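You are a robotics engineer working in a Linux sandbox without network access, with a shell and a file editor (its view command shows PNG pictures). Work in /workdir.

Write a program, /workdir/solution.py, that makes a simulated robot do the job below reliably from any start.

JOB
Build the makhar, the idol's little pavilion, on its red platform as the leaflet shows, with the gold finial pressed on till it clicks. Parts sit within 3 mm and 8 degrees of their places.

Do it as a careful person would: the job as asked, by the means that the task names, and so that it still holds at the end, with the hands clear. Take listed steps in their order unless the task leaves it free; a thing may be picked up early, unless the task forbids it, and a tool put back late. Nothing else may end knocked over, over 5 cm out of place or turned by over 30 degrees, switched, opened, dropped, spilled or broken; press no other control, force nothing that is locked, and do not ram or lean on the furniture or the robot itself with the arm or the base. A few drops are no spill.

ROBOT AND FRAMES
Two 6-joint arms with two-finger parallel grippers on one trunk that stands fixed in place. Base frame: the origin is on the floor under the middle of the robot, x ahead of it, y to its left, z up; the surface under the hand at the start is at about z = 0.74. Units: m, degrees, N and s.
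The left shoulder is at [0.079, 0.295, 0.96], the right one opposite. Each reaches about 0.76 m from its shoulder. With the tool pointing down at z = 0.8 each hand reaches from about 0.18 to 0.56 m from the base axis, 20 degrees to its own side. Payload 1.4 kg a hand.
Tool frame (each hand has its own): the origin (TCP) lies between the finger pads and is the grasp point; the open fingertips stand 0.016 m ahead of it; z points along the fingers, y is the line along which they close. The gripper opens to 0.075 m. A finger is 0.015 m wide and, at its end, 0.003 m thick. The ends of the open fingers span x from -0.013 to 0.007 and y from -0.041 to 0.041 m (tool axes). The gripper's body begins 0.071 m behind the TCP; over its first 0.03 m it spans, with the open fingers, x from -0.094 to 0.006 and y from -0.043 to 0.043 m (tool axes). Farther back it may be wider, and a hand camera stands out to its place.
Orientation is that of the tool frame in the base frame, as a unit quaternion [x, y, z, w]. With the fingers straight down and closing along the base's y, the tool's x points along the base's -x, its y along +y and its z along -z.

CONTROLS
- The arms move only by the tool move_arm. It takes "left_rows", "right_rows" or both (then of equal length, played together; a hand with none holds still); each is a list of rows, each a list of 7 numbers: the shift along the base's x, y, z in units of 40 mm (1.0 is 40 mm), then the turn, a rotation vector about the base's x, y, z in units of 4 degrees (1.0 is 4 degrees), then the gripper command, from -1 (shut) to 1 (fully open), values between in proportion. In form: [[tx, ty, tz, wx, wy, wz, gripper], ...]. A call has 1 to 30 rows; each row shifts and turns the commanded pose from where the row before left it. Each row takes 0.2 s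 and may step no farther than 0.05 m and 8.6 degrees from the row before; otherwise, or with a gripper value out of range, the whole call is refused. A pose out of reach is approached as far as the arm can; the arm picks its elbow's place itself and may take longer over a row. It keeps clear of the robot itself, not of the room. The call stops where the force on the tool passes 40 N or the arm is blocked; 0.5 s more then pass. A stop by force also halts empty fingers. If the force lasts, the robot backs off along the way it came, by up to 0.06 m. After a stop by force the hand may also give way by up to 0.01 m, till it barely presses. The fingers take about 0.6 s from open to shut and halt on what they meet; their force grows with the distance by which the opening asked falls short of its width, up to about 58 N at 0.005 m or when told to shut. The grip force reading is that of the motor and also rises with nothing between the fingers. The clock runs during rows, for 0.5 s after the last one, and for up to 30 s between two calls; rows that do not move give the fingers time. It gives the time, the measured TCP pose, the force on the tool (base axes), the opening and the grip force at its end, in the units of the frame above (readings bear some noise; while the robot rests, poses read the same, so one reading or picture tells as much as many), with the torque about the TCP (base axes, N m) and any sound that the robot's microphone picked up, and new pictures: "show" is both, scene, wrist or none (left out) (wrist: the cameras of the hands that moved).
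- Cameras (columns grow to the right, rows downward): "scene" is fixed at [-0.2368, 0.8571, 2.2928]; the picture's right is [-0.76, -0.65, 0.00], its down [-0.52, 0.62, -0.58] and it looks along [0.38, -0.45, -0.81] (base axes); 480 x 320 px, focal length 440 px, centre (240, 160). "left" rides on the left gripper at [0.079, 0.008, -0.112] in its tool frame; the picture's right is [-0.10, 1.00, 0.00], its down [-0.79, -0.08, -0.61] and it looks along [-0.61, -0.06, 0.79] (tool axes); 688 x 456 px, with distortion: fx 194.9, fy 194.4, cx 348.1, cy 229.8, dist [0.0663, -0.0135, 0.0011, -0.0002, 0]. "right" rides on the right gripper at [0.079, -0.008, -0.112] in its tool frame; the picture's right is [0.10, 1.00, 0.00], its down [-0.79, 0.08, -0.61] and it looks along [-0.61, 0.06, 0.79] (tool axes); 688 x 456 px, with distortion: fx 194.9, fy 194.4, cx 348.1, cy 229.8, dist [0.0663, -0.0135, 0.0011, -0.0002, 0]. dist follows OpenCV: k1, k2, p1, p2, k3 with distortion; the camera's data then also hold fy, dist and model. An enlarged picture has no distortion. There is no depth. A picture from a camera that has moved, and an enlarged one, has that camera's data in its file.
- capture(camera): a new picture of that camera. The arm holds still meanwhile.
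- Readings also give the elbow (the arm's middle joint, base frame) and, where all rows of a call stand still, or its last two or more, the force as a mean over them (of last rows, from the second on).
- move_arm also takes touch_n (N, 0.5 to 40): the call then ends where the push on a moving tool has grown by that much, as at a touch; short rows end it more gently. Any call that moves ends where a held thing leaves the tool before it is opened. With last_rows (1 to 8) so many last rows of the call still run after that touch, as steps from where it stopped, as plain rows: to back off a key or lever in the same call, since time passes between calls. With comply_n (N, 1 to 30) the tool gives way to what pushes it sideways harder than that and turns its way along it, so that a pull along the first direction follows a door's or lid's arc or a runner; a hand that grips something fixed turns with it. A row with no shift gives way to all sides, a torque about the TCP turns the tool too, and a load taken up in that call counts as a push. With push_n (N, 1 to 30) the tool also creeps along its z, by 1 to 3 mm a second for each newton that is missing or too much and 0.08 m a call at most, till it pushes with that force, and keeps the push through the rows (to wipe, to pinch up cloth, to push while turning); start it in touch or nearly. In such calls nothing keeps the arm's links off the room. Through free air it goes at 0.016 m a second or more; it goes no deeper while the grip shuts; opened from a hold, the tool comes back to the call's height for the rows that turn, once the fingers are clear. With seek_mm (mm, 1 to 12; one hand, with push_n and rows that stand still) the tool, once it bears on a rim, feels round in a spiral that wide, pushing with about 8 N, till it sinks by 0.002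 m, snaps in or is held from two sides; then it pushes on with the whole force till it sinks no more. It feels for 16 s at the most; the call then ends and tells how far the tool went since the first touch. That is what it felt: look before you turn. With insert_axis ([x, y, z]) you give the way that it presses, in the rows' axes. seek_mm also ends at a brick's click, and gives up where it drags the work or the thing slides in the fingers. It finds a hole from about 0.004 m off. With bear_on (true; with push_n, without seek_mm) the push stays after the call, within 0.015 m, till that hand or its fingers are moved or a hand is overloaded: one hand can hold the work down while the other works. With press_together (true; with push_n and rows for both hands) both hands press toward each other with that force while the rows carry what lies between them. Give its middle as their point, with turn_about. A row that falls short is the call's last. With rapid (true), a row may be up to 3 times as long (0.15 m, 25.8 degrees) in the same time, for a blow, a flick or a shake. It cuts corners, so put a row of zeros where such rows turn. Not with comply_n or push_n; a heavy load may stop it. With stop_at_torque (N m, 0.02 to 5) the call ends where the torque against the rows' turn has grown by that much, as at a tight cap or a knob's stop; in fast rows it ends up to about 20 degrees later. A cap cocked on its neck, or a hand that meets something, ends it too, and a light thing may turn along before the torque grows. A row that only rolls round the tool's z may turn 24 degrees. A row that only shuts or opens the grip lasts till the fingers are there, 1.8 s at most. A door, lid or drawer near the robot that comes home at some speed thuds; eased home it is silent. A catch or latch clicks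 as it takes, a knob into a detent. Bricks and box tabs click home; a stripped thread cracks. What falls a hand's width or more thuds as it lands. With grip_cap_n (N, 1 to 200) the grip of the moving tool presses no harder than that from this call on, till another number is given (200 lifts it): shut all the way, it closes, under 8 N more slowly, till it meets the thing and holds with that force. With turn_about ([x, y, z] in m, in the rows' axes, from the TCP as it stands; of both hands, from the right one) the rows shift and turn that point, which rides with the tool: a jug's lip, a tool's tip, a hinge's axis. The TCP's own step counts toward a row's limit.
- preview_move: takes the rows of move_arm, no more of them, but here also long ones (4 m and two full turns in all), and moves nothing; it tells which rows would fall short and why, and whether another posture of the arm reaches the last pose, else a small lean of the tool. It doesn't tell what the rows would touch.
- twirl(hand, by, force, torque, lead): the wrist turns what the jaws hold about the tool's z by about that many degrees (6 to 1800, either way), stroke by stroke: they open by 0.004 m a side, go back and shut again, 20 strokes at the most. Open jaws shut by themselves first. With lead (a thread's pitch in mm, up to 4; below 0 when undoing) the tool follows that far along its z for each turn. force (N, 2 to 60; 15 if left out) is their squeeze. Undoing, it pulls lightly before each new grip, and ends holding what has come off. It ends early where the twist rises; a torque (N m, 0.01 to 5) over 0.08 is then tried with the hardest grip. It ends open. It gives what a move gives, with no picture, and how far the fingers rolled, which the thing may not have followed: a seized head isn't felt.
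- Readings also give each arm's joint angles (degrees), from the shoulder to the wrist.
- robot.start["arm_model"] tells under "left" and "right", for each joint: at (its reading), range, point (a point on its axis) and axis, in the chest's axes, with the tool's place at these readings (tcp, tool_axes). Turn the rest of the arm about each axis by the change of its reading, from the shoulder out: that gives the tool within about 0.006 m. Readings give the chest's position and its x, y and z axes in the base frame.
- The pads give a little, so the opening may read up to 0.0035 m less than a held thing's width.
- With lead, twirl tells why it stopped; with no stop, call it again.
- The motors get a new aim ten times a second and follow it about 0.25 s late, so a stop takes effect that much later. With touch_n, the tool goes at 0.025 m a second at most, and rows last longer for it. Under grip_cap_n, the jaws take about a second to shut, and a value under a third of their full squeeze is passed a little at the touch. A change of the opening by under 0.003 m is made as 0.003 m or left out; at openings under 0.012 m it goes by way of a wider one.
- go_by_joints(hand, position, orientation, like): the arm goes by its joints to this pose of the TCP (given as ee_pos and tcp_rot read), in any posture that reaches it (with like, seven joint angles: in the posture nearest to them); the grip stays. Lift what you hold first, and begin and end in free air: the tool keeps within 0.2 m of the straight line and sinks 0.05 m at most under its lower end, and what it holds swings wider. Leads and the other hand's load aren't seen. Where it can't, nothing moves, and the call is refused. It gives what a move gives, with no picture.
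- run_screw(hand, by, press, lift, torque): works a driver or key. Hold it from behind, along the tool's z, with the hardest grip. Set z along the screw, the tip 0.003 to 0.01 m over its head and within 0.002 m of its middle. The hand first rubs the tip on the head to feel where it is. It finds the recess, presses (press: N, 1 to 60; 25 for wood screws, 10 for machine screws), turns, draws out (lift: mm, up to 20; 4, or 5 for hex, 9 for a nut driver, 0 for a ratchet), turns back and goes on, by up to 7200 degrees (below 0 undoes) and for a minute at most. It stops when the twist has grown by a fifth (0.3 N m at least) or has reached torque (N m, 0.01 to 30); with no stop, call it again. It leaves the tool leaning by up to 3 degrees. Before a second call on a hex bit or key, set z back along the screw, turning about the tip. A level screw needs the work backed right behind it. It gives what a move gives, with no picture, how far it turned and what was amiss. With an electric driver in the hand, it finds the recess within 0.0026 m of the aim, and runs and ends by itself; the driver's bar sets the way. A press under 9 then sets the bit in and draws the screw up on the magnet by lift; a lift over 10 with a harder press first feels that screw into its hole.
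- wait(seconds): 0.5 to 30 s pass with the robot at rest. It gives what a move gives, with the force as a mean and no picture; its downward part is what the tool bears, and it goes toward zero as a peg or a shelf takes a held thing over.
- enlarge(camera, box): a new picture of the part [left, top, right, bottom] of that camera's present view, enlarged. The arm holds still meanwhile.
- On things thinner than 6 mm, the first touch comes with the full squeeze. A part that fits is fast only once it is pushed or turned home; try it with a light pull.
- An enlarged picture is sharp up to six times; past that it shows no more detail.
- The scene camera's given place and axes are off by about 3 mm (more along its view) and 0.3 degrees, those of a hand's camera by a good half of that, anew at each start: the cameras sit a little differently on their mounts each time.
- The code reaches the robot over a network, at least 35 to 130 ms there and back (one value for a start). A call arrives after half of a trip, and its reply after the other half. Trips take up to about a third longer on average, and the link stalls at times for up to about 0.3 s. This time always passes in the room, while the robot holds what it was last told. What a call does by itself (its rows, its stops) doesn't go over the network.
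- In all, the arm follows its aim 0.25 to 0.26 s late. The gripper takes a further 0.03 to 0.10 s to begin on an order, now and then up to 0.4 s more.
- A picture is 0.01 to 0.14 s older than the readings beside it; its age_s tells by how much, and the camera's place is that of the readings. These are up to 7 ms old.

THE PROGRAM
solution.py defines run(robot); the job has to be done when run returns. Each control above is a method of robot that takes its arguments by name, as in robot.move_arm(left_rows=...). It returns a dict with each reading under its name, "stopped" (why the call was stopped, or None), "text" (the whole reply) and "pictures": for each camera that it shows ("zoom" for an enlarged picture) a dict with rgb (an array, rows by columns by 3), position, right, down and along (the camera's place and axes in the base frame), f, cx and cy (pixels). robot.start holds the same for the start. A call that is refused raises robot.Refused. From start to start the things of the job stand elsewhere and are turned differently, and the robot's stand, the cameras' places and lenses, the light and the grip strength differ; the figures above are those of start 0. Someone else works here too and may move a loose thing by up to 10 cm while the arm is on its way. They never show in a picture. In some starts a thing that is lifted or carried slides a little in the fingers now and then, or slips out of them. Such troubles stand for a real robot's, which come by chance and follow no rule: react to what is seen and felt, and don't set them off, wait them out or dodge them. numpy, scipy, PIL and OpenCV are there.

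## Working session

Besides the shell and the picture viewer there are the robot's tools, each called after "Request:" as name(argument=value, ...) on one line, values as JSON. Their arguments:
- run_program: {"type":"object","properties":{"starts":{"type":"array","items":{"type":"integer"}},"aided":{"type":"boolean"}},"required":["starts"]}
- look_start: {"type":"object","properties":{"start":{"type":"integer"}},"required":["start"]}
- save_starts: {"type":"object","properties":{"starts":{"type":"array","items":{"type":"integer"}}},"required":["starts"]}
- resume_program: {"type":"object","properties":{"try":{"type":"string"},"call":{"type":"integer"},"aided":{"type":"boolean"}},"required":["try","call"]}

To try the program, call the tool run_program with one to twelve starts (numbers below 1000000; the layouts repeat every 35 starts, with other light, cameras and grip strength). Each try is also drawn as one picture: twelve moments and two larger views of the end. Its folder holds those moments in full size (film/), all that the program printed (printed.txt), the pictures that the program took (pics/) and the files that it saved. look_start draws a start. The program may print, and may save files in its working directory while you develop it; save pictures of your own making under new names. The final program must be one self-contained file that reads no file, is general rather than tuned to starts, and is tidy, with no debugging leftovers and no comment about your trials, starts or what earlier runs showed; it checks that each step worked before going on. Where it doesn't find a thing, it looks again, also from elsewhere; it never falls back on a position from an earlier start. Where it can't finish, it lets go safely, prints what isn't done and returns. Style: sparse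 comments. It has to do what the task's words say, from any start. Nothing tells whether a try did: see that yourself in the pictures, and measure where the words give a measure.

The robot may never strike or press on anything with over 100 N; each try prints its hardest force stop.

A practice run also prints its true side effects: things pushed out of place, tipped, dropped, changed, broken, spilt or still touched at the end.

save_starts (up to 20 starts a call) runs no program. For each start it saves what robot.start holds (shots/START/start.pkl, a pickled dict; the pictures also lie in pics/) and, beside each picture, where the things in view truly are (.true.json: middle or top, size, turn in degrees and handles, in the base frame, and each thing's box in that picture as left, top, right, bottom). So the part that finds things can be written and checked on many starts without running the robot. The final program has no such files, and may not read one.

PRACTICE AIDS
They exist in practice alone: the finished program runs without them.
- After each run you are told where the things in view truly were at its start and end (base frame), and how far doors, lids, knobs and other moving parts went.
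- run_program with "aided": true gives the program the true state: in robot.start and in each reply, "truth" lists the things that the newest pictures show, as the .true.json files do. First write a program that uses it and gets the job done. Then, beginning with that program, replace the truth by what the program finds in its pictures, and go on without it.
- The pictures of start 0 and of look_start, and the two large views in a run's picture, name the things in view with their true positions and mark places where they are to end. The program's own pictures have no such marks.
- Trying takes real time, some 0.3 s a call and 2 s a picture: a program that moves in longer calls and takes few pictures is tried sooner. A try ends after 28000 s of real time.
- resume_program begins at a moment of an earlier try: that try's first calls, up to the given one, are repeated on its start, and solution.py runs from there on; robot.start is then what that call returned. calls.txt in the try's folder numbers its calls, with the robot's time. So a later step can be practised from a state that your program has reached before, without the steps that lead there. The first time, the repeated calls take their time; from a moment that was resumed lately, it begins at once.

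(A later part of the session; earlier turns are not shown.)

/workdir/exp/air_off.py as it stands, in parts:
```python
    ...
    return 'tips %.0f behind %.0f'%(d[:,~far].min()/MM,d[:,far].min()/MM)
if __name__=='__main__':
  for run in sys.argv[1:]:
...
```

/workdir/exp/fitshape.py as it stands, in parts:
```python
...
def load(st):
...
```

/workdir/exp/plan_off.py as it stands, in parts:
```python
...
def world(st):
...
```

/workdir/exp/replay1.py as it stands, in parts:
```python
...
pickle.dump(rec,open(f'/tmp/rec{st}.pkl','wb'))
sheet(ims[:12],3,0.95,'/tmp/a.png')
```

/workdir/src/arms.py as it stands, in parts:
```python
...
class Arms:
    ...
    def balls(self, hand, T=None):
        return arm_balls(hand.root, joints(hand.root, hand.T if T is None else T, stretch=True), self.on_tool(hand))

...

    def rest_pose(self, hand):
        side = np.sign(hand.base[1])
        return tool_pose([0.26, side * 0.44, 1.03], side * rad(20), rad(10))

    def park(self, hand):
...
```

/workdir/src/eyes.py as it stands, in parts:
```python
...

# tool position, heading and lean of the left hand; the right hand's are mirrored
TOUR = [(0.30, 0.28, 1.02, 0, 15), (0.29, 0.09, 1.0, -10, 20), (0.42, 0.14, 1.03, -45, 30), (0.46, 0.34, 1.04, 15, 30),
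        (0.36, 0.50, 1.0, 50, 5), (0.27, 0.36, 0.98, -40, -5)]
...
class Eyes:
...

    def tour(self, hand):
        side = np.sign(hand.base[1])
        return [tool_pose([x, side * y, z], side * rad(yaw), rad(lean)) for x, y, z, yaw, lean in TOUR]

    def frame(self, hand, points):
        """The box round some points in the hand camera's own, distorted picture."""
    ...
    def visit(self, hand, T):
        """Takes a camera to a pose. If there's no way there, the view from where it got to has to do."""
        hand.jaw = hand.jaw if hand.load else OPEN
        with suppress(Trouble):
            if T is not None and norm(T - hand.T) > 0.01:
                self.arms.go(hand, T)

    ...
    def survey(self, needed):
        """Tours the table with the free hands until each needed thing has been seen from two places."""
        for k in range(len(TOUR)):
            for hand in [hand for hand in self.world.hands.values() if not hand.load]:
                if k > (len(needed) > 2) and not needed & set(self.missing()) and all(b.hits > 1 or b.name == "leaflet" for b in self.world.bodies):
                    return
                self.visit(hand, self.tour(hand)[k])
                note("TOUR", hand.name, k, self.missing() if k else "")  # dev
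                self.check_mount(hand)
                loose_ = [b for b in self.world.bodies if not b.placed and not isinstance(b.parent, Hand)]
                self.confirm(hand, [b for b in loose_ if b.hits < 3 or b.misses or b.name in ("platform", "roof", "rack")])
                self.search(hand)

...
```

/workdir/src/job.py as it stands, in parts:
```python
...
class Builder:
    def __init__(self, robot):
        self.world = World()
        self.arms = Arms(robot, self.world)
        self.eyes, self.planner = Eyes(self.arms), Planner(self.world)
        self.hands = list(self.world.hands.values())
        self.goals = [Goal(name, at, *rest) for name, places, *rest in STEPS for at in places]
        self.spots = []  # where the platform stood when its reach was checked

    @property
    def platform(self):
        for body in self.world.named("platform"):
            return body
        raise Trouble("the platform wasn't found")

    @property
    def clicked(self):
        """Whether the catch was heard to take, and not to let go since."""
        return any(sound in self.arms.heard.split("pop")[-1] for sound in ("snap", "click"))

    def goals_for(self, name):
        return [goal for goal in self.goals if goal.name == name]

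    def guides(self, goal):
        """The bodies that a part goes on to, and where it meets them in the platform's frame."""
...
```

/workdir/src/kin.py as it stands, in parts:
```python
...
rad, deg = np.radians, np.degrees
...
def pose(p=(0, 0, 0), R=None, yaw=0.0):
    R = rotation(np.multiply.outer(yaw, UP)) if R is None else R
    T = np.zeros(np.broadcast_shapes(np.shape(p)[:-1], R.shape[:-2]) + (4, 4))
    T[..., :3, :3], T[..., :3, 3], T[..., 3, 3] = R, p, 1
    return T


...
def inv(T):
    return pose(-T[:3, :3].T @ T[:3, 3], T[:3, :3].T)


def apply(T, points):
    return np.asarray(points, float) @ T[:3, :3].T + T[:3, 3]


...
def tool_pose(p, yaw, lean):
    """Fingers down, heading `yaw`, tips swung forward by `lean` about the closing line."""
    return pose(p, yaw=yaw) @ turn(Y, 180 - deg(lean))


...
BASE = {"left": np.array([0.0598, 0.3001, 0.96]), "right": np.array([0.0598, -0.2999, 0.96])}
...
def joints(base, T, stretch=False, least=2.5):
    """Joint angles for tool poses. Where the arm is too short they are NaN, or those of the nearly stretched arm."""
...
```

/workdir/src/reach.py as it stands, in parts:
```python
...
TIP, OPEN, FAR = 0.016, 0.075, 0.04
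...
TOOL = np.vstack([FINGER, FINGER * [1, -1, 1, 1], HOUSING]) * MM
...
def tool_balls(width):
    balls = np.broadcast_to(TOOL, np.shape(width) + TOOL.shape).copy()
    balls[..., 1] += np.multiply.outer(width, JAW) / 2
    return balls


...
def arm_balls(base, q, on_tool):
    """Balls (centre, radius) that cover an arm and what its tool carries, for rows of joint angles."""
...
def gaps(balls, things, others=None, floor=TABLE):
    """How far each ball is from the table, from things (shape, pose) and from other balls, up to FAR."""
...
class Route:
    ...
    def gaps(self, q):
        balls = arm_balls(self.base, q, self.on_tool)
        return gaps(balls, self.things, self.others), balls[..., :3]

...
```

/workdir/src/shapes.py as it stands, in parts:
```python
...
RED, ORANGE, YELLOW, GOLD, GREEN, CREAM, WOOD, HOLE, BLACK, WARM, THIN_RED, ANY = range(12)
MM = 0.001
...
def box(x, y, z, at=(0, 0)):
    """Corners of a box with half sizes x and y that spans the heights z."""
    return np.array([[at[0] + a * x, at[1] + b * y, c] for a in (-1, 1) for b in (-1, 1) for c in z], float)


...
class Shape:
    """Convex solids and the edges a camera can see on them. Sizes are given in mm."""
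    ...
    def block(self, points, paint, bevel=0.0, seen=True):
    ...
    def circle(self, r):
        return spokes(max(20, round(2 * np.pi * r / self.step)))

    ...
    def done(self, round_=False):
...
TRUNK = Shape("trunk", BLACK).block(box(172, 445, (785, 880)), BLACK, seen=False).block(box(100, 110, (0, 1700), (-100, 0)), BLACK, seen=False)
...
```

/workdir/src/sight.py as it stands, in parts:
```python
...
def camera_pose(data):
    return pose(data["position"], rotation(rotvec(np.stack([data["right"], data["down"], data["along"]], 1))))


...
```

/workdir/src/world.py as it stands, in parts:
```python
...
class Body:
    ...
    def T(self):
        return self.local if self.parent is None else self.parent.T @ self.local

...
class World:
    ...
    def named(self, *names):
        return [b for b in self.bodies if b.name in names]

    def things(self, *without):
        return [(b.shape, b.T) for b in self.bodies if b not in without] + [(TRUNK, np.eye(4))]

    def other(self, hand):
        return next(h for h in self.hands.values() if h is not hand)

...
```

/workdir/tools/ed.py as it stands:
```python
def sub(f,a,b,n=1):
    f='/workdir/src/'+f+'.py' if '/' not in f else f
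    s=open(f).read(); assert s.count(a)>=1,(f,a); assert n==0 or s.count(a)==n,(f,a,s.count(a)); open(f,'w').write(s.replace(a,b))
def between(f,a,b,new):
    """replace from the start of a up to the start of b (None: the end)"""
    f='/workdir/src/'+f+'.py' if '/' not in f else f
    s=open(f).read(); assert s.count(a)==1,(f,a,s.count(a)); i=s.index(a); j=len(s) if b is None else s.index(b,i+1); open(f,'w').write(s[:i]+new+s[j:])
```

```bash
cd /workdir && sed -n 1,110p src/shapes.py && sed -n 215,292p src/shapes.py; grep -n "def first_hit" -A28 src/*.py; cat exp/devrun.py
```

```text
from kin import *
from functools import cached_property, lru_cache
from scipy.spatial import ConvexHull

RED, ORANGE, YELLOW, GOLD, GREEN, CREAM, WOOD, HOLE, BLACK, WARM, THIN_RED, ANY = range(12)
MM = 0.001
TABLE = 0.74
FIXTURES = ("platform", "rack", "board", "leaflet")


def box(x, y, z, at=(0, 0)):
    """Corners of a box with half sizes x and y that spans the heights z."""
    return np.array([[at[0] + a * x, at[1] + b * y, c] for a in (-1, 1) for b in (-1, 1) for c in z], float)


def plate(outline, half):
    return np.array([[x, s * half, z] for x, z in outline for s in (-1, 1)], float)


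def spokes(n):
    a = np.arange(n) * 2 * np.pi / n
    return np.stack([np.cos(a), np.sin(a), 0 * a], 1)


def columns(n, *parts):
    return np.hstack([np.broadcast_to(p, (n, np.shape(p)[-1] if np.ndim(p) else 1)) for p in parts])


class Solid:
    def __init__(self, points, paint, inset=0.0):
        self.points, self.paint = np.asarray(points, float) * MM, paint
        hull = ConvexHull(self.points)
        self.planes = np.unique(hull.equations.round(6), axis=0) + [0, 0, 0, inset * MM]
        self.lo, self.hi, self.volume = self.points.min(0), self.points.max(0), hull.volume
        cones = self.points[hull.simplices] - self.points[0]
        self.middle = self.points[0] + np.average(cones.sum(1) / 4, 0, abs(np.linalg.det(cones)))


class Shape:
    """Convex solids and the edges a camera can see on them. Sizes are given in mm."""

    def __init__(self, name, paint, step=2.0):
        self.name, self.paint, self.step = name, paint, step
        self.solids = []
        self.ridges = np.zeros((0, 14))  # point, tangent, two face normals, bevel, paint
        self.marks = np.zeros((0, 11))  # point, face normal, outward, paint inside, paint outside
        self.flanks = np.zeros((0, 5))  # radius, height, normal, paint

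    def block(self, points, paint, bevel=0.0, seen=True):
        self.solids.append(Solid(points, paint, 0.35 * bevel))
        hull = ConvexHull(points)
        for i, j in [(i, j) for i, row in enumerate(hull.neighbors) for j in row if i < j and seen]:
            a, b = hull.equations[[i, j], :3]
            if a @ b < 0.9999:
                p, q = points[np.intersect1d(hull.simplices[i], hull.simplices[j])]
                line = self.along(p, q) - bevel * (a + b) / (1 + a @ b)
                self.ridges = np.vstack([self.ridges, columns(len(line), line * MM, unit(q - p), a, b, bevel * MM, paint)])
        return self

    def along(self, p, q):
        n = max(1, round(norm(q - p) / self.step))
        return p + (q - p) * ((np.arange(n) + 0.5) / n)[:, None]

    def circle(self, r):
        return spokes(max(20, round(2 * np.pi * r / self.step)))

    def lathe(self, profile, paint, bands=()):
        """A convex turned piece; bands are painted (from, to, paint) stretches."""
        profile = np.array(profile, float)
        self.solids.append(Solid(np.vstack([r * spokes(10) + z * UP for r, z in profile]), paint))
        normals = np.vstack([[0, -1], unit(np.diff(profile, axis=0))[:, ::-1] * [1, -1], [0, 1]])

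        def paint_at(z):
            return WARM if any(lo - 1 <= z <= hi + 1 for lo, hi, _ in bands) else paint

        for k, (r, z) in enumerate(profile):
            out = self.circle(r)
            a, b = (n[0] * out + n[1] * UP for n in normals[k:k + 2])
            self.ridges = np.vstack([self.ridges, columns(len(out), (r * out + z * UP) * MM, np.cross(UP, out), a, b, 0, paint_at(z))])
            if k:
                rows = [[*(p * MM), *normals[k], paint_at(p[1])] for p in self.along(profile[k - 1], profile[k])]
                self.flanks = np.vstack([self.flanks, rows])
        for lo, hi, band in bands:
            for z, way in ((lo, -1), (hi, 1)):
                if profile[0, 1] < z < profile[-1, 1]:
                    r = np.interp(z, profile[:, 1], profile[:, 0])
                    out = self.circle(r)
                    self.mark(r * out + z * UP, out, way * UP, band, paint)
        return self

    def mark(self, points, normal, outward, inside, outside):
        self.marks = np.vstack([self.marks, columns(len(points), points * MM, normal, outward, inside, outside)])

    def ring(self, centre, r, inside, outside, normal=UP):
        out = self.circle(r) if r > 2 else spokes(6)
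        self.mark(centre + r * out, normal, out, inside, outside)
        return self

    def patch(self, corners, normal, inside, outside, closed=True):
        for p, q in zip(corners, np.roll(corners, -1, 0) if closed else corners[1:]):
            out = unit(np.cross(q - p, normal))
            self.mark(self.along(p, q), normal, out * np.sign(out @ (p - corners.mean(0))), inside, outside)
        return self

    def slot(self, x, y, centre, outside, normal=UP):
        return self.patch(centre + np.array([[x, y, 0], [-x, y, 0], [-x, -y, 0], [x, -y, 0]]), normal, HOLE, outside)

    def done(self, round_=False):
        self.round = round_
        self.corners = np.vstack([s.points for s in self.solids])
        s.ring((x, y, 6), 4, HOLE, RED).ring((x, y, 0), 4, HOLE, RED, -UP)
    s.step = 2
    return s.lathe([(25, 6), (25, 26)], YELLOW).lathe([(4, 26), (4, 81), (2.5, 84)], WOOD).done()


def make_dome(name, paint, profile, bore, through=False, bands=()):
    s = Shape(name, paint, 1.2).lathe(profile, paint, bands).ring((0, 0, 0), bore, HOLE, paint, -UP)
    return s.ring((0, 0, profile[-1][1]), bore, HOLE, paint) if through else s


RACK_PLACES = ([("pillar", 137, y, 30, 0) for y in (120, 40, -40, -120)]
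               + [("arch", x, 45, 58, 90) for x in (20, 76)] + [("beam", x, 50, 20, 90) for x in (-139, -85)]
               + [("railing", -35, y, 12, 90) for y in (100, 0)] + [("back panel", 10, -110, 12, 0)])


def make_rack():
    s = Shape("rack", WOOD, 6).block(box(165, 150, (0, 12)), WOOD, 1.5)
    for name, x, y, z, _ in RACK_PLACES:
        stands = {"pillar": [(17, 17, z, 0)], "arch": [(10, 10, z, 78), (10, 10, z, -78), (3, 3, z + 7, 78), (3, 3, z + 7, -78)],
                  "beam": [(15, 5, z + 3, 35), (15, 5, z + 3, -35)], "railing": [(9, 38, z + 12, 0)], "back panel": [(60, 9, z + 12, 0)]}
        for a, b, top, off in stands[name]:
            s.block(box(a, b, (12, top), (x, y + off)), WOOD, seen=False)
    return s.done()


def make_leaflet():
    slope = turn(X, 60)

    def on_sheet(points, out=0.0):
        return apply(slope, [(x, y, out) for x, y in points])

    sheet = on_sheet([(x, y) for x in (-211, 211) for y in (0, 299)])
    plan = [(78, 12), (165, 12), (165, 79), (78, 79)]
    s = Shape("leaflet", RED, 5).block(np.vstack([sheet, sheet * [1, 1, 0]]), CREAM, seen=False)
    s.block(np.vstack([on_sheet(plan), on_sheet(plan, 0.2)]), RED, seen=False)
    for drawing in (plan, [(-197, 210), (-197, 217), (-174, 233), (-126, 219), (-126, 212), (-146, 196)],
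                    [(-120, 182), (-120, 214), (-41, 216), (-41, 182)], [(41, 95), (41, 118), (62, 127), (200, 104), (200, 95)]):
        s.patch(on_sheet(drawing, 0.2), slope[:3, 2], RED, CREAM)
    return s.done()


SHAPES = {s.name: s for s in (
    make_platform(), make_seat(), make_panel(), make_railing(), make_pillar(), make_arch(), make_roof(), make_rack(),
    make_leaflet(), make_bar("beam", RED, 68, 55).done(),
    make_dome("corner dome", GOLD, [(11, 0), (12, 2.5), (12, 12.7), (9, 20.8), (2.9, 26)], 3.8, bands=[(3, 6, RED)])
    .lathe([(2.9, 26), (1, 32)], GOLD).done(True),
    make_dome("orange dome", ORANGE, [(26.8, 0), (29, 2), (29, 11.8), (25, 18.9), (17.3, 24)], 4.4, True).done(True),
    make_dome("green dome", GREEN, [(17, 0), (19, 1.9), (19, 11.8), (16.4, 16.9), (11.4, 22)], 4.4, True).done(True),
    make_dome("finial", GOLD, [(9, 0), (11, 3.4), (11, 15), (5, 21)], 4.4).lathe([(5, 21), (6, 26), (0.9, 38)], GOLD).done(True),
    Shape("board", WOOD, 6).block(box(165, 150, (0, 12)), WOOD, 1.5).done())}


def make_finger(way):
    cuts = [(16.7, -7, 6.3, 2.7), (-11, -29, 7, 7.3), (-38, -60, 8, 17.3), (-52, -93, 8, 23), (-74, -93, 8, 23)]
    s = Shape("finger", BLACK)
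    for pair in zip(cuts, cuts[1:]):
        s.block(np.array([[x, way * y, z] for z, *xs, t in pair for x in xs for y in (-0.8, t + 0.8)]), BLACK, seen=False)
    return s.done()


def make_jaws():
    """The outline that the open fingertips show to their own camera."""
    s = Shape("jaws", BLACK, 1).block(box(1, 1, (0, 1)), BLACK, seen=False)
    for way in (-1, 1):
        line = np.array([(-26, 0, -8.9), (-6, 0, 16), (5.6, 0, 16), (5.6, 2.7, 16), (6, 7.3, -11.3), (6.4, 11.3, -22)])
        s.patch((line + [0, 37.5, 0]) * [1, way, 1], unit([79, -38 * way, -120]), BLACK, ANY, closed=False)
    return s.done()


JAWS = make_jaws()
FINGERS = {way: make_finger(way) for way in (-1, 1)}
PALM = (Shape("palm", BLACK).block(box(52, 44, (-101, -63), (-44, 0)), BLACK, seen=False)
        .block(np.vstack([31 * spokes(8) + [-44, 0, z] for z in (-101, -270)]), BLACK, seen=False).done())
STALK = (Shape("stalk", BLACK).block(box(45, 8, (-130, -114), (30, 0)), BLACK, seen=False)
         .block(box(19, 22, (-141, -103), (87, 0)), BLACK, seen=False).done())
TRUNK = Shape("trunk", BLACK).block(box(172, 445, (785, 880)), BLACK, seen=False).block(box(100, 110, (0, 1700), (-100, 0)), BLACK, seen=False)
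for foot in BASE.values():
    TRUNK.block(np.vstack([foot / MM + 66 * spokes(8) + z * UP for z in (-90, 40)]), BLACK, seen=False).done()
src/sight.py:52:def first_hit(eye, rays, things):
src/sight.py-53-    """Distance along unit rays to the first solid of `things` (shape, pose), and its paint."""
src/sight.py-54-    depth, paint = np.full(len(rays), np.inf), np.full(len(rays), ANY)
src/sight.py-55-    for shape, T in things:
src/sight.py-56-        to = apply(T, shape.centre) - eye
src/sight.py-57-        ahead = rays @ to
src/sight.py-58-        near = np.flatnonzero((to @ to - ahead ** 2 < shape.radius ** 2) & (ahead > -shape.radius))
src/sight.py-59-        if not len(near):
src/sight.py-60-            continue
src/sight.py-61-        origin, local = (eye - T[:3, 3]) @ T[:3, :3], rays[near] @ T[:3, :3]
src/sight.py-62-        for solid in shape.solids:
src/sight.py-63-            slope = solid.planes[:, :3] @ local.T + 1e-12
src/sight.py-64-            t = -(solid.planes[:, :3] @ origin + solid.planes[:, 3])[:, None] / slope
src/sight.py-65-            enter, leave = np.where(slope < 0, t, 0).max(0), np.where(slope > 0, t, 9).min(0)
src/sight.py-66-            hit = (enter < leave) & (enter < depth[near])
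src/sight.py-67-            depth[near[hit]], paint[near[hit]] = enter[hit], solid.paint
src/sight.py-68-    return depth, paint
src/sight.py-69-
src/sight.py-70-
src/sight.py-71-def moved(T, centre, d):
src/sight.py-72-    R = rotation(d[3:6])
src/sight.py-73-    return pose(centre + d[:3] + R @ (T[:3, 3] - centre), R @ T[:3, :3])
src/sight.py-74-
src/sight.py-75-
src/sight.py-76-def difference(T, centre, T2):
src/sight.py-77-    """The twist about `centre` that takes T to T2."""
src/sight.py-78-    D = T2 @ inv(T)
src/sight.py-79-    return np.r_[apply(D, centre) - centre, rotvec(D[:3, :3])]
src/sight.py-80-
"""development wrapper: logs, overlays, checkpoints"""
import sys,os,pickle,time,traceback,shutil
os.environ['OPENBLAS_NUM_THREADS']='1'
def main(robot,resume=None,stop=None,hook=None,drops=None):
    shutil.copytree('/workdir/src','src',ignore=shutil.ignore_patterns('__pycache__'))
    sys.path[:0]=[os.path.abspath('src'),'/workdir/exp']
    import job,draw
    from job import note,keep
    note.file=open('out.txt','w'); os.mkdir('k'); keep.folder='k'; t=time.time()
    class Stop(BaseException): pass
    def checkpoint(B,name,*more):
        n=note.calls+keep.shots; r=B.arms.robot; recent=B.eyes.recent
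        B.arms.robot=B.eyes.robot=None; B.eyes.recent=[]
        pickle.dump((B,note.calls,keep.shots,more),open(f'cp{n}.pkl','wb'))
        B.arms.robot=B.eyes.robot=r; B.eyes.recent=recent
        note('CHECKPOINT',name,'real %d cpu %d sim %d'%(time.time()-t,time.process_time(),B.arms.reply['time_s']))
        if name==stop or os.path.exists('/workdir/STOP') or os.path.exists('STOP'): raise Stop
    job.Builder.checkpoint=checkpoint; more=()
    ev=open('events.pkl','wb'); depth=[0]
    def enc(W,v):
        if isinstance(v,job.Body): return ('body',int(v.slots[0]))
        if isinstance(v,job.Hand): return ('hand',v.name)
        if isinstance(v,job.Picture): return ('pic',v.number,v.f,v.c)
        if isinstance(v,dict): return ('val',{k:x for k,x in v.items() if k!='pictures'})
        return ('val',v)
    def wrap(name):
        f=getattr(job.World,name)
        def g(W,*a):
            if not depth[0]: pickle.dump((note.calls+keep.shots,name,[enc(W,v) for v in a]),ev); ev.flush()
            depth[0]+=1
            try: return f(W,*a)
            finally: depth[0]-=1
        setattr(job.World,name,g)
    for name in 'take track attach shake clamp rest add forget put measure loosen'.split(): wrap(name)
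    if drops:
        import random; rnd=random.Random(os.getcwd()); drops=list(drops); play=job.Arms.play; state={}
        fill=job.Builder.fill
        def fill2(B,goal):
            state.clear()
            if goal.name in drops and goal.part is None: drops.remove(goal.name); state['h']=rnd.uniform(.022,.05)
            return fill(B,goal)
        job.Builder.fill=fill2
        def play2(A,hand,aims):
            if state and hand.load and hand.jaw==0 and hand.load.name!='platform':
                z0=state.setdefault('z',hand.aim[2,3]); k=next((k for k,T in enumerate(aims) if T[2,3]-z0>state['h']),None)
                if k is not None:
                    play(A,hand,aims[:k+1]); note('DROPTEST',hand.load.name,'%.0f'%(1000*(hand.read[2,3]-z0))); state.clear()
                    rows=lambda w,k:{hand.name+'_rows':[[0]*6+[2*w/.075-1]]*k}
                    A.call('move_arm',**rows(min(.075,hand.width+.008),3)); A.take(hand,A.call('move_arm',**rows(0,3)),hand.aim)
                    raise job.Trouble('test stop')
            return play(A,hand,aims)
        job.Arms.play=play2
    if resume:
        B,note.calls,keep.shots,more=pickle.load(open(resume,'rb')); B.arms.robot=B.eyes.robot=robot
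        for h in B.hands: h.last_jaw=h.jaw; h.held=h.width
        B.spots=getattr(B,"spots",[job.np.array([.49,.071,B.platform.centre[2]])])
    else: B=job.Builder(robot)
    try: hook(B,job,*more) if hook else B.run() if hasattr(B,'run') else B.build()
    except Stop: pass
    except Exception: note('CRASH',traceback.format_exc()); print(traceback.format_exc()[-80:])
    import resource
    note('END placed',sum(g.part is not None for g in B.goals),'real %d cpu %d sim %d mem %d'%(time.time()-t,time.process_time(),B.arms.reply['time_s'],resource.getrusage(0).ru_maxrss/1024))
    pickle.dump(keep.log,open('keep.pkl','wb'))
```

```bash
cd /workdir && grep -n "first_hit" -B3 -A8 src/sight.py | sed -n 14,60p; sed -n 108,125p src/shapes.py; grep -n "FAMILY\[" src/*.py | cut -c1-170; cat > exp/shelf_starts.py <<'E'
import sys,pickle,json,glob; sys.path[:0]=['src']
from job import *
np.set_printoptions(precision=3,suppress=True,linewidth=160)
for s in range(35):
    r=pickle.load(open(f'shots/{s}/start.pkl','rb'))
    names={}
    for f in glob.glob(f'shots/{s}/**/*.true.json',recursive=True):
        d=json.load(open(f))
        if s==0 and 'scene' in f: print(json.dumps(d)[:900])
    print(s,np.array(r['right_ee_pos']),np.array(r['left_ee_pos']),np.array(r['pictures']['scene']['position']))
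E
python exp/shelf_starts.py
```

```text
140-        keep = np.unique(cell, return_index=True)[1]
141-        keep = keep[np.linspace(0, len(keep) - 1, min(len(keep), 2 * most)).astype(int)]
142-        inside, outside, points, u, n = e[keep, 9].astype(int), e[keep, 10].astype(int), points[keep], u[keep], n[keep]
143:        depth, paint = first_hit(eye, self.rays(u + 2.0 * n * (outside == ANY)[:, None]), [(shape, T)] + others)
144-        far = norm(points - eye, axis=1)
145-        keep = np.flatnonzero((depth > far - 0.0025) & ((paint != inside) | (outside != ANY)))
146-        keep = keep[np.linspace(0, len(keep) - 1, min(len(keep), most)).astype(int)]
147-        return points[keep], u[keep], n[keep], inside[keep], outside[keep]
148-
149-    def agreement(self, outline, pixels, k):
150-        """How well the k times halved picture shows an outline at each of many places (sample, place, xy)."""
151-        _, _, n, inside, outside = outline
    def done(self, round_=False):
        self.round = round_
        self.corners = np.vstack([s.points for s in self.solids])
        self.lo, self.hi = self.corners.min(0), self.corners.max(0)
        self.centre = (self.lo + self.hi) / 2
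        self.radius = norm(self.corners - self.centre, axis=1).max()
        main = [s for s in self.solids if s.paint == self.paint]
        self.middle = np.average([s.middle for s in main], 0, [s.volume for s in main])
        self.area = ConvexHull(np.vstack([s.points for s in main])).area / 4
        return self

    @cached_property
    def rests(self):
        """The likeliest poses in which it lies still on the plane z = 0, its middle over the origin."""
        hull, faces = ConvexHull(self.corners), {}
        for plane, (a, b, c) in zip(hull.equations, self.corners[hull.simplices]):
            up, height = -plane[:3], -plane @ [*self.middle, 1]
            if (hull.equations @ [*(self.middle - height * up), 1]).max() < 1e-6 and up[2] < 0.99 and self.name not in FIXTURES:
src/eyes.py:179:                if z.min() > 0.01 and (FAMILY[solid.paint] == paint or solid.paint == CREAM and paint in (YELLOW, RED)):
src/eyes.py:257:            same = FAMILY[old.shape.paint] == FAMILY[body.shape.paint] and norm(old.centre - body.centre) < 0.02
src/eyes.py:285:            names = [name for name in KIT if FAMILY[SHAPES[name].paint] == paint and (turn_ or name == "platform")]
{"time_s": 0.0, "things": [{"name": "red platform", "centre": [0.49, 0.071, 0.759], "size": [0.204, 0.16, 0.038], "yaw": -92.0, "tilt": 0, "foot_top_z": [0.74, 0.778], "box": [200, 163, 250, 195]}, {"name": "yellow seat", "centre": [0.322, 0.242, 0.761], "size": [0.052, 0.052, 0.018], "yaw": -16.0, "tilt": 0, "foot_top_z": [0.752, 0.77], "box": [225, 208, 243, 225]}, {"name": "green back panel", "centre": [0.483, -0.335, 0.812], "size": [0.108, 0.006, 0.12], "yaw": 0.0, "tilt": 0, "foot_top_z": [0.752, 0.872], "box": [279, 94, 300, 119]}, {"name": "green railing", "centre": [0.438, -0.125, 0.779], "size":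 [0.064, 0.006, 0.054], "yaw": -90.0, "tilt": 0, "foot_top_z": [0.752, 0.806], "box": [263, 135, 274, 150]}, {"name": "green railing", "centre": [0.438, -0.225, 0.779], "size": [0.064, 0.006, 0.054], "yaw": -90.0, "tilt": 0, "foot_top_z": [0.752, 0.806], "box": [277, 122, 287, 136]}, {"n
0 [ 0.278 -0.444  1.026] [0.33  0.215 0.986] [-0.237  0.857  2.293]
1 [ 0.241 -0.491  0.984] [0.314 0.117 0.986] [ 0.009 -0.406  1.715]
2 [ 0.258 -0.466  1.008] [0.313 0.116 0.986] [-0.036  0.637  2.008]
3 [ 0.272 -0.448  0.984] [0.289 0.165 0.985] [-0.109  0.943  2.296]
4 [ 0.303 -0.253  1.009] [0.289 0.417 0.983] [0.11  0.903 1.75 ]
5 [ 0.311 -0.243  1.022] [0.269 0.06  0.986] [-0.14  -0.678  1.464]
6 [ 0.331 -0.214  0.986] [0.263 0.083 0.985] [ 0.063 -0.297  2.177]
7 [ 0.226 -0.501  1.008] [0.269 0.056 0.986] [-0.017  0.638  1.957]
8 [ 0.29  -0.414  0.983] [0.304 0.257 0.984] [-0.119  1.288  2.071]
9 [ 0.281 -0.44   0.984] [0.288 0.162 1.023] [-0.198  1.358  1.942]
10 [ 0.237 -0.492  0.983] [0.283 0.43  0.984] [ 0.17  -0.044  1.866]
11 [ 0.276 -0.445  1.014] [0.336 0.204 0.986] [-0.004 -0.343  1.731]
12 [ 0.258 -0.466  1.021] [0.298 0.149 1.01 ] [ 0.224 -0.546  1.698]
13 [ 0.274 -0.452  0.984] [0.337 0.205 0.985] [0.168 0.042 1.884]
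14 [ 0.258 -0.468  0.984] [0.299 0.156 0.986] [-0.07   0.092  2.13 ]
15 [ 0.255 -0.471  0.984] [0.269 0.455 0.983] [-0.109  1.184  2.07 ]
16 [ 0.288 -0.421  0.983] [0.231 0.497 1.01 ] [ 0.213 -0.438  1.737]
17 [ 0.317 -0.237  0.986] [0.296 0.402 0.983] [-0.409  0.824  2.141]
18 [ 0.295 -0.261  0.985] [0.274 0.015 0.987] [-0.079 -0.477  1.696]
19 [ 0.357 -0.222  0.985] [0.29  0.415 0.984] [-0.027  0.869  1.732]
20 [ 0.28  -0.443  0.983] [0.288 0.168 1.02 ] [-0.015  0.765  1.48 ]
21 [ 0.317 -0.236  1.03 ] [0.256 0.085 0.985] [0.204 0.548 1.673]
22 [ 0.277 -0.439  0.983] [0.294 0.163 1.022] [0.244 1.099 1.73 ]
23 [ 0.261 -0.468  0.987] [0.307 0.127 0.986] [0.068 1.095 1.662]
24 [ 0.287 -0.422  0.983] [0.329 0.212 0.988] [0.001 0.947 1.85 ]
25 [ 0.253 -0.478  0.989] [0.308 0.125 0.986] [-0.216  0.789  2.326]
26 [ 0.255 -0.474  0.983] [0.306 0.136 0.986] [-0.021 -0.068  2.167]
27 [ 0.289 -0.416  0.982] [0.223 0.504 0.986] [-0.519  1.387  1.839]
28 [ 0.246 -0.483  1.022] [0.315 0.117 0.986] [-0.102  0.631  2.   ]
29 [ 0.327 -0.309  0.985] [0.269 0.059 0.986] [-0.081  0.6    1.954]
30 [ 0.313 -0.241  0.985] [0.272 0.041 0.986] [-0.236 -0.631  1.916]
31 [ 0.242 -0.488  0.985] [0.281 0.44  0.984] [ 0.134 -0.484  1.706]
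32 [ 0.331 -0.216  0.985] [0.252 0.104 1.014] [0.07  0.637 1.573]
33 [ 0.27  -0.454  0.983] [0.313 0.113 0.987] [-0.052  0.942  1.729]
34 [ 0.225 -0.507  0.984] [0.288 0.415 0.982] [-0.277  1.455  1.308]
```

```bash
cd /workdir && PYTHONPATH=tools python - <<'E'
from ed import *
open('src/shapes.py','a').write('''# the room's side wall and its shelf, from the middle of the board
SHELF = (Shape("shelf", BLACK).block(box(400, 85, (1090, 1500), (100, -1010)), BLACK, seen=False)
         .block(box(700, 20, (740, 1500), (-200, -1110)), BLACK, seen=False).done())
''')
E
cat > exp/shelf_check.py <<'E'
import sys,pickle,json,glob; sys.path[:0]=['src']
from job import *
np.set_printoptions(precision=3,suppress=True,linewidth=160)
def board(s):
    for f in glob.glob(f'shots/{s}/**/*.true.json',recursive=True):
        rails=[t['centre'] for t in json.load(open(f))['things'] if t['name']=='green railing']
        if len(rails)==2: return np.mean(rails,0)*[1,1,0]+[0.035,-0.05,0]+[0,0.571,0]
if __name__=='__main__':
  print({s:tuple(board(s)[:2].round(2).tolist()) for s in range(35) if board(s) is not None})
  ims=[]
  for s in map(int,sys.argv[1:]):
    r=pickle.load(open(f'shots/{s}/start.pkl','rb')); row=[]
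    for cam in ('scene','right'):
        p=r['pictures'][cam]; im=np.ascontiguousarray(p['rgb'][...,::-1]); T=camera_pose(p)
        k=456/im.shape[0]; im=cv2.resize(im,None,fx=k,fy=k)
        lo,hi=SHELF.solids[0].lo+board(s),SHELF.solids[0].hi+board(s)
        for a,b in (((lo[0],hi[1],lo[2]),(hi[0],hi[1],lo[2])),((lo[0],hi[1],lo[2]),(lo[0],lo[1],lo[2])),((lo[0],hi[1],lo[2]),(lo[0],hi[1],hi[2])),((lo[0],lo[1],.74),(hi[0],lo[1],.74))):
            q=apply(inv(T),np.linspace(a,b,60)); q=q[q[:,2]>.02]; xy=q[:,:2]/q[:,2:]; r2=(xy**2).sum(1,keepdims=True); ok=r2[:,0]<3.8
            d=p.get('dist',[0,0]); u=(p['f']*xy*(1+d[0]*r2+d[1]*r2**2)+[p['cx'],p['cy']])[ok]*k
            for v in u: cv2.circle(im,tuple(int(x) for x in v),1,(255,0,255),-1)
        cv2.putText(im,str(s),(5,25),0,.9,(0,255,255),2); row.append(im)
    ims.append(np.hstack(row))
  cv2.imwrite('/tmp/a.png',np.vstack(ims))
E
python exp/shelf_check.py 20 16 1 8
```

```text
{0: (0.47, 0.35), 1: (0.47, 0.25), 2: (0.47, 0.3), 3: (0.47, 0.35), 4: (0.47, 0.2), 5: (0.42, 0.2), 6: (0.47, 0.25), 7: (0.42, 0.2), 8: (0.47, 0.4), 9: (0.52, 0.35), 10: (0.47, 0.25), 11: (0.47, 0.35), 12: (0.52, 0.3), 13: (0.47, 0.35), 14: (0.47, 0.3), 15: (0.47, 0.3), 16: (0.52, 0.4), 17: (0.42, 0.2), 18: (0.42, 0.2), 19: (0.47, 0.2), 20: (0.5, 0.4), 21: (0.47, 0.25), 22: (0.47, 0.35), 23: (0.47, 0.3), 24: (0.47, 0.4), 25: (0.47, 0.3), 26: (0.47, 0.3), 27: (0.47, 0.4), 28: (0.47, 0.25), 29: (0.42, 0.2), 30: (0.42, 0.2), 31: (0.47, 0.25), 32: (0.47, 0.3), 33: (0.52, 0.3), 34: (0.47, 0.2)}
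```

View /tmp/a.png

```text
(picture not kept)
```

```bash
cd /workdir && tail -5 src/shapes.py && PYTHONPATH=tools python - <<'E'
from ed import *
sub('world','''        return [(b.shape, b.T) for b in self.bodies if b not in without] + [(TRUNK, np.eye(4))]
''','''        """Shapes and their poses. Until the board is found, the shelf counts as right beside the robot."""
        board = next((b.T[:3, 3] for b in self.named("board") if not b.doubtful), np.array([0.47, 0.4, 0]))
        return [(b.shape, b.T) for b in self.bodies if b not in without] + [(TRUNK, np.eye(4)), (SHELF, pose(board * [1, 1, 0]))]
''')
E
cat > exp/shelf_gap.py <<'E'
from cp import *
from shelf_check import board
def gap(base,T,at,w=OPEN):
    b=arm_balls(base,joints(base,T,stretch=True),tool_balls(w)); 
    b=b+[0,0,0,0.04]
    g=gaps(b,[(SHELF,pose(at))],floor=-1)+0.04; return round(g.min()/MM),int(g.argmin()-len(TOOL))
base=BASE['right']
if __name__=='__main__':
  for at in ([.47,.4,0],[.52,.4,0],[.47,.35,0],[.52,.35,0],[.47,.3,0],[.47,.25,0],[.42,.2,0]):
    print(at,[gap(base,tool_pose([x,-y,z],-rad(yaw),rad(l)),at) for x,y,z,yaw,l in TOUR+[(0.26,0.44,1.03,20,10)]])
  for s in range(35):
    r=pickle.load(open(f'shots/{s}/start.pkl','rb')); T=pose(r['right_ee_pos'],Rotation.from_quat(r['right_tcp_rot']).as_matrix())
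    print(s,gap(base,T,[.47,.4,0]),gap(base,T,board(s)),end=' | ')
E
PYTHONPATH=exp:src:$PYTHONPATH python exp/shelf_gap.py
```

```text
for foot in BASE.values():
    TRUNK.block(np.vstack([foot / MM + 66 * spokes(8) + z * UP for z in (-90, 40)]), BLACK, seen=False).done()
# the room's side wall and its shelf, from the middle of the board
SHELF = (Shape("shelf", BLACK).block(box(400, 85, (1090, 1500), (100, -1010)), BLACK, seen=False)
         .block(box(700, 20, (740, 1500), (-200, -1110)), BLACK, seen=False).done())
[0.47, 0.4, 0] [(80, -133), (80, -133), (80, -133), (80, -133), (-80, 1), (80, -133), (-2, 1)]
[0.52, 0.4, 0] [(80, -133), (80, -133), (80, -133), (80, -133), (-80, 1), (80, -133), (-2, 1)]
[0.47, 0.35, 0] [(80, -133), (80, -133), (80, -133), (80, -133), (-30, 1), (80, -133), (48, 1)]
[0.52, 0.35, 0] [(80, -133), (80, -133), (80, -133), (80, -133), (-30, 1), (80, -133), (48, 1)]
[0.47, 0.3, 0] [(80, -133), (80, -133), (80, -133), (80, -133), (20, 1), (80, -133), (80, -133)]
[0.47, 0.25, 0] [(80, -133), (80, -133), (80, -133), (80, -133), (70, 1), (80, -133), (80, -133)]
[0.42, 0.2, 0] [(80, -133), (80, -133), (80, -133), (80, -133), (80, -133), (80, -133), (80, -133)]
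0 (6, 1) (60, 1) | 1 (-53, 1) (80, -133) | 2 (-21, 1) (80, -133) | 3 (-2, 1) (52, 1) | 4 (80, -133) (80, -133) | 5 (80, -133) (80, -133) | 6 (80, -133) (80, -133) | 7 (-64, 1) (80, -133) | 8 (44, 1) (48, 1) | 9 (9, 1) (63, 1) | 10 (-53, 1) (80, -133) | 11 (3, 1) (57, 1) | 12 (-20, 1) (80, -133) | 13 (-4, 1) (50, 1) | 14 (-23, 1) (80, -133) | 15 (-28, 1) (76, 1) | 16 (34, 1) (38, 1) | 17 (80, -133) (80, -133) | 18 (80, -133) (80, -133) | 19 (80, -133) (80, -133) | 20 (6, 1) (7, 1) | 21 (80, -133) (80, -133) | 22 (13, 1) (66, 1) | 23 (-22, 1) (80, -133) | 24 (30, 1) (34, 1) | 25 (-35, 1) (69, 1) | 26 (-31, 1) (73, 1) | 27 (40, 1) (44, 1) | 28 (-43, 1) (80, -133) | 29 (80, -133) (80, -133) | 30 (80, -133) (80, -133) | 31 (-50, 1) (80, -133) | 32 (80, -133) (80, -133) | 33 (-9, 1) (80, -133) | 34 (-73, 1) (80, -133) | 
```

```bash
cd /workdir && PYTHONPATH=tools python - <<'E'
from ed import *
sub('world','''    def things(self, *without):
        """Shapes and their poses. Until the board is found, the shelf counts as right beside the robot."""
        board = next((b.T[:3, 3] for b in self.named("board") if not b.doubtful), np.array([0.47, 0.4, 0]))
        return [(b.shape, b.T) for b in self.bodies if b not in without] + [(TRUNK, np.eye(4)), (SHELF, pose(board * [1, 1, 0]))]
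''','''    @property
    def shelf(self):
        """The board shows where in the room the robot stands. Until it is seen, the shelf counts as close beside the arm."""
        return SHELF, pose(max([b.T[1, 3] for b in self.named("board") if not b.doubtful], default=0.4) * Y)

    def things(self, *without):
        return [(b.shape, b.T) for b in self.bodies if b not in without] + [(TRUNK, np.eye(4)), self.shelf]
''')
sub('shapes','''# the room's side wall and its shelf, from the middle of the board
SHELF = (Shape("shelf", BLACK).block(box(400, 85, (1090, 1500), (100, -1010)), BLACK, seen=False)
         .block(box(700, 20, (740, 1500), (-200, -1110)), BLACK, seen=False).done())
''','''# the room's side wall and its shelf, with y counted from the middle of the board
SHELF = (Shape("shelf", BLACK).block(box(450, 85, (1090, 1500), (450, -1010)), BLACK, seen=False)
         .block(box(450, 20, (740, 1500), (450, -1110)), BLACK, seen=False).done())
''')
sub('arms','''    def rest_pose(self, hand):
        side = np.sign(hand.base[1])
        return tool_pose([0.26, side * 0.44, 1.03], side * rad(20), rad(10))
''','''    def posture(self, hand, x, y, z, yaw, lean):
        """A tool pose of the left hand, mirrored for the right one and swung inwards till the arm is clear of the shelf."""
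        side = np.sign(hand.base[1])
        T = tool_pose([x, side * y, z] - hand.root, side * rad(yaw), rad(lean))
        tools = pose(hand.root, yaw=rad(np.arange(0, 60, 2))) @ T
        return tools[np.argmax(gaps(self.balls(hand, tools), [self.world.shelf], floor=0).min(1) > 0.03)]

    def rest_pose(self, hand):
        return self.posture(hand, 0.26, 0.44, 1.03, 20, 10)
''')
sub('eyes','''    def tour(self, hand):
        side = np.sign(hand.base[1])
        return [tool_pose([x, side * y, z], side * rad(yaw), rad(lean)) for x, y, z, yaw, lean in TOUR]

''','')
sub('eyes','''        for k in range(len(TOUR)):
''','''        for k, stop in enumerate(TOUR):
''')
sub('eyes','self.visit(hand, self.tour(hand)[k])','self.visit(hand, self.arms.posture(hand, *stop))')
sub('eyes',"# tool position, heading and lean of the left hand; the right hand's are mirrored","# tool position, heading and lean")
E
grep -rn "\.tour(" src exp/devrun.py; cat runs/047_start300/peek.txt | head -40; cat runs/049_start300/peek.txt | head -40
```

```text
time_s: 46.9
left_ee_pos: [0.3601, 0.5034, 1.002]
left_tcp_rot: [-0.423, 0.904, 0.027, 0.055]
left_ft_force: [-0.1, -0.2, 0.0]
left_torque: [-0.01, 0.01, 0.0]
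left_width: 0.075
left_finger_force: 0.1
left_joint angles: [-35.0, 24.3, 0.0, 69.2, 79.9, 92.0, 15.1]
left_elbow: [0.1651, 0.374, 1.2009]
right_ee_pos: [0.393, -0.4592, 1.0062]
right_tcp_rot: [0.367, 0.926, -0.051, 0.075]
right_ft_force: [-2.8, 0.9, -1.6]
right_torque: [-0.07, -0.03, -0.02]
right_width: 0.075
right_finger_force: 0.0
right_joint angles: [-25.2, 23.5, 0.0, 69.2, 78.3, 95.3, 17.6]
right_elbow: [0.1729, -0.353, 1.202]
right joints allow a turn about the tool's z of: [100.0, -140.0]
chest position: [0.0001, -0.0, 0.9598]
chest axes: [[1.0, 0.0, 0.0], [0.0, 1.0, 0.0], [0.0, 0.0, 1.0]]
stops so far: 1, the hardest at 40 N
stopped in row 7 (right hand): the force on the tool passed its limit at 40 N (the readings are from after the stop); the commanded pose is now the measured onetime_s: 676.1
left_ee_pos: [0.4161, 0.1176, 1.0015]
left_tcp_rot: [-0.353, 0.872, -0.299, 0.157]
left_ft_force: [-0.2, 0.1, -0.2]
left_torque: [-0.03, -0.01, -0.04]
left_width: 0.075
left_finger_force: 0.1
left_joint angles: [15.1, 0.6, 0.0, 110.6, 32.1, 74.3, 64.4]
left_elbow: [0.0821, 0.294, 1.2239]
right_ee_pos: [0.4019, -0.4466, 0.8968]
right_tcp_rot: [0.132, 0.987, 0.088, -0.023]
right_ft_force: [8.6, -1.1, 1.7]
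right_torque: [-0.08, 0.09, -0.03]
right_width: 0.075
right_finger_force: 0.0
right_joint angles: [-25.8, 39.6, 0.0, 71.6, 74.5, 81.3, -11.0]
right_elbow: [0.2289, -0.382, 1.163]
right joints allow a turn about the tool's z of: [130.0, -110.0]
the right forearm leant on something, up to 36 N
chest position: [-0.0, -0.0, 0.9598]
chest axes: [[1.0, -0.0002, 0.0001], [0.0002, 1.0, -0.0001], [-0.0001, 0.0001, 1.0]]
hardest press of base, trunk or arm so far: 33 N
stops so far: 4, the hardest at 40 N
stopped in row 8 (right hand): the arm was blocked (forearm on something outside); the commanded pose is now the measured one
```

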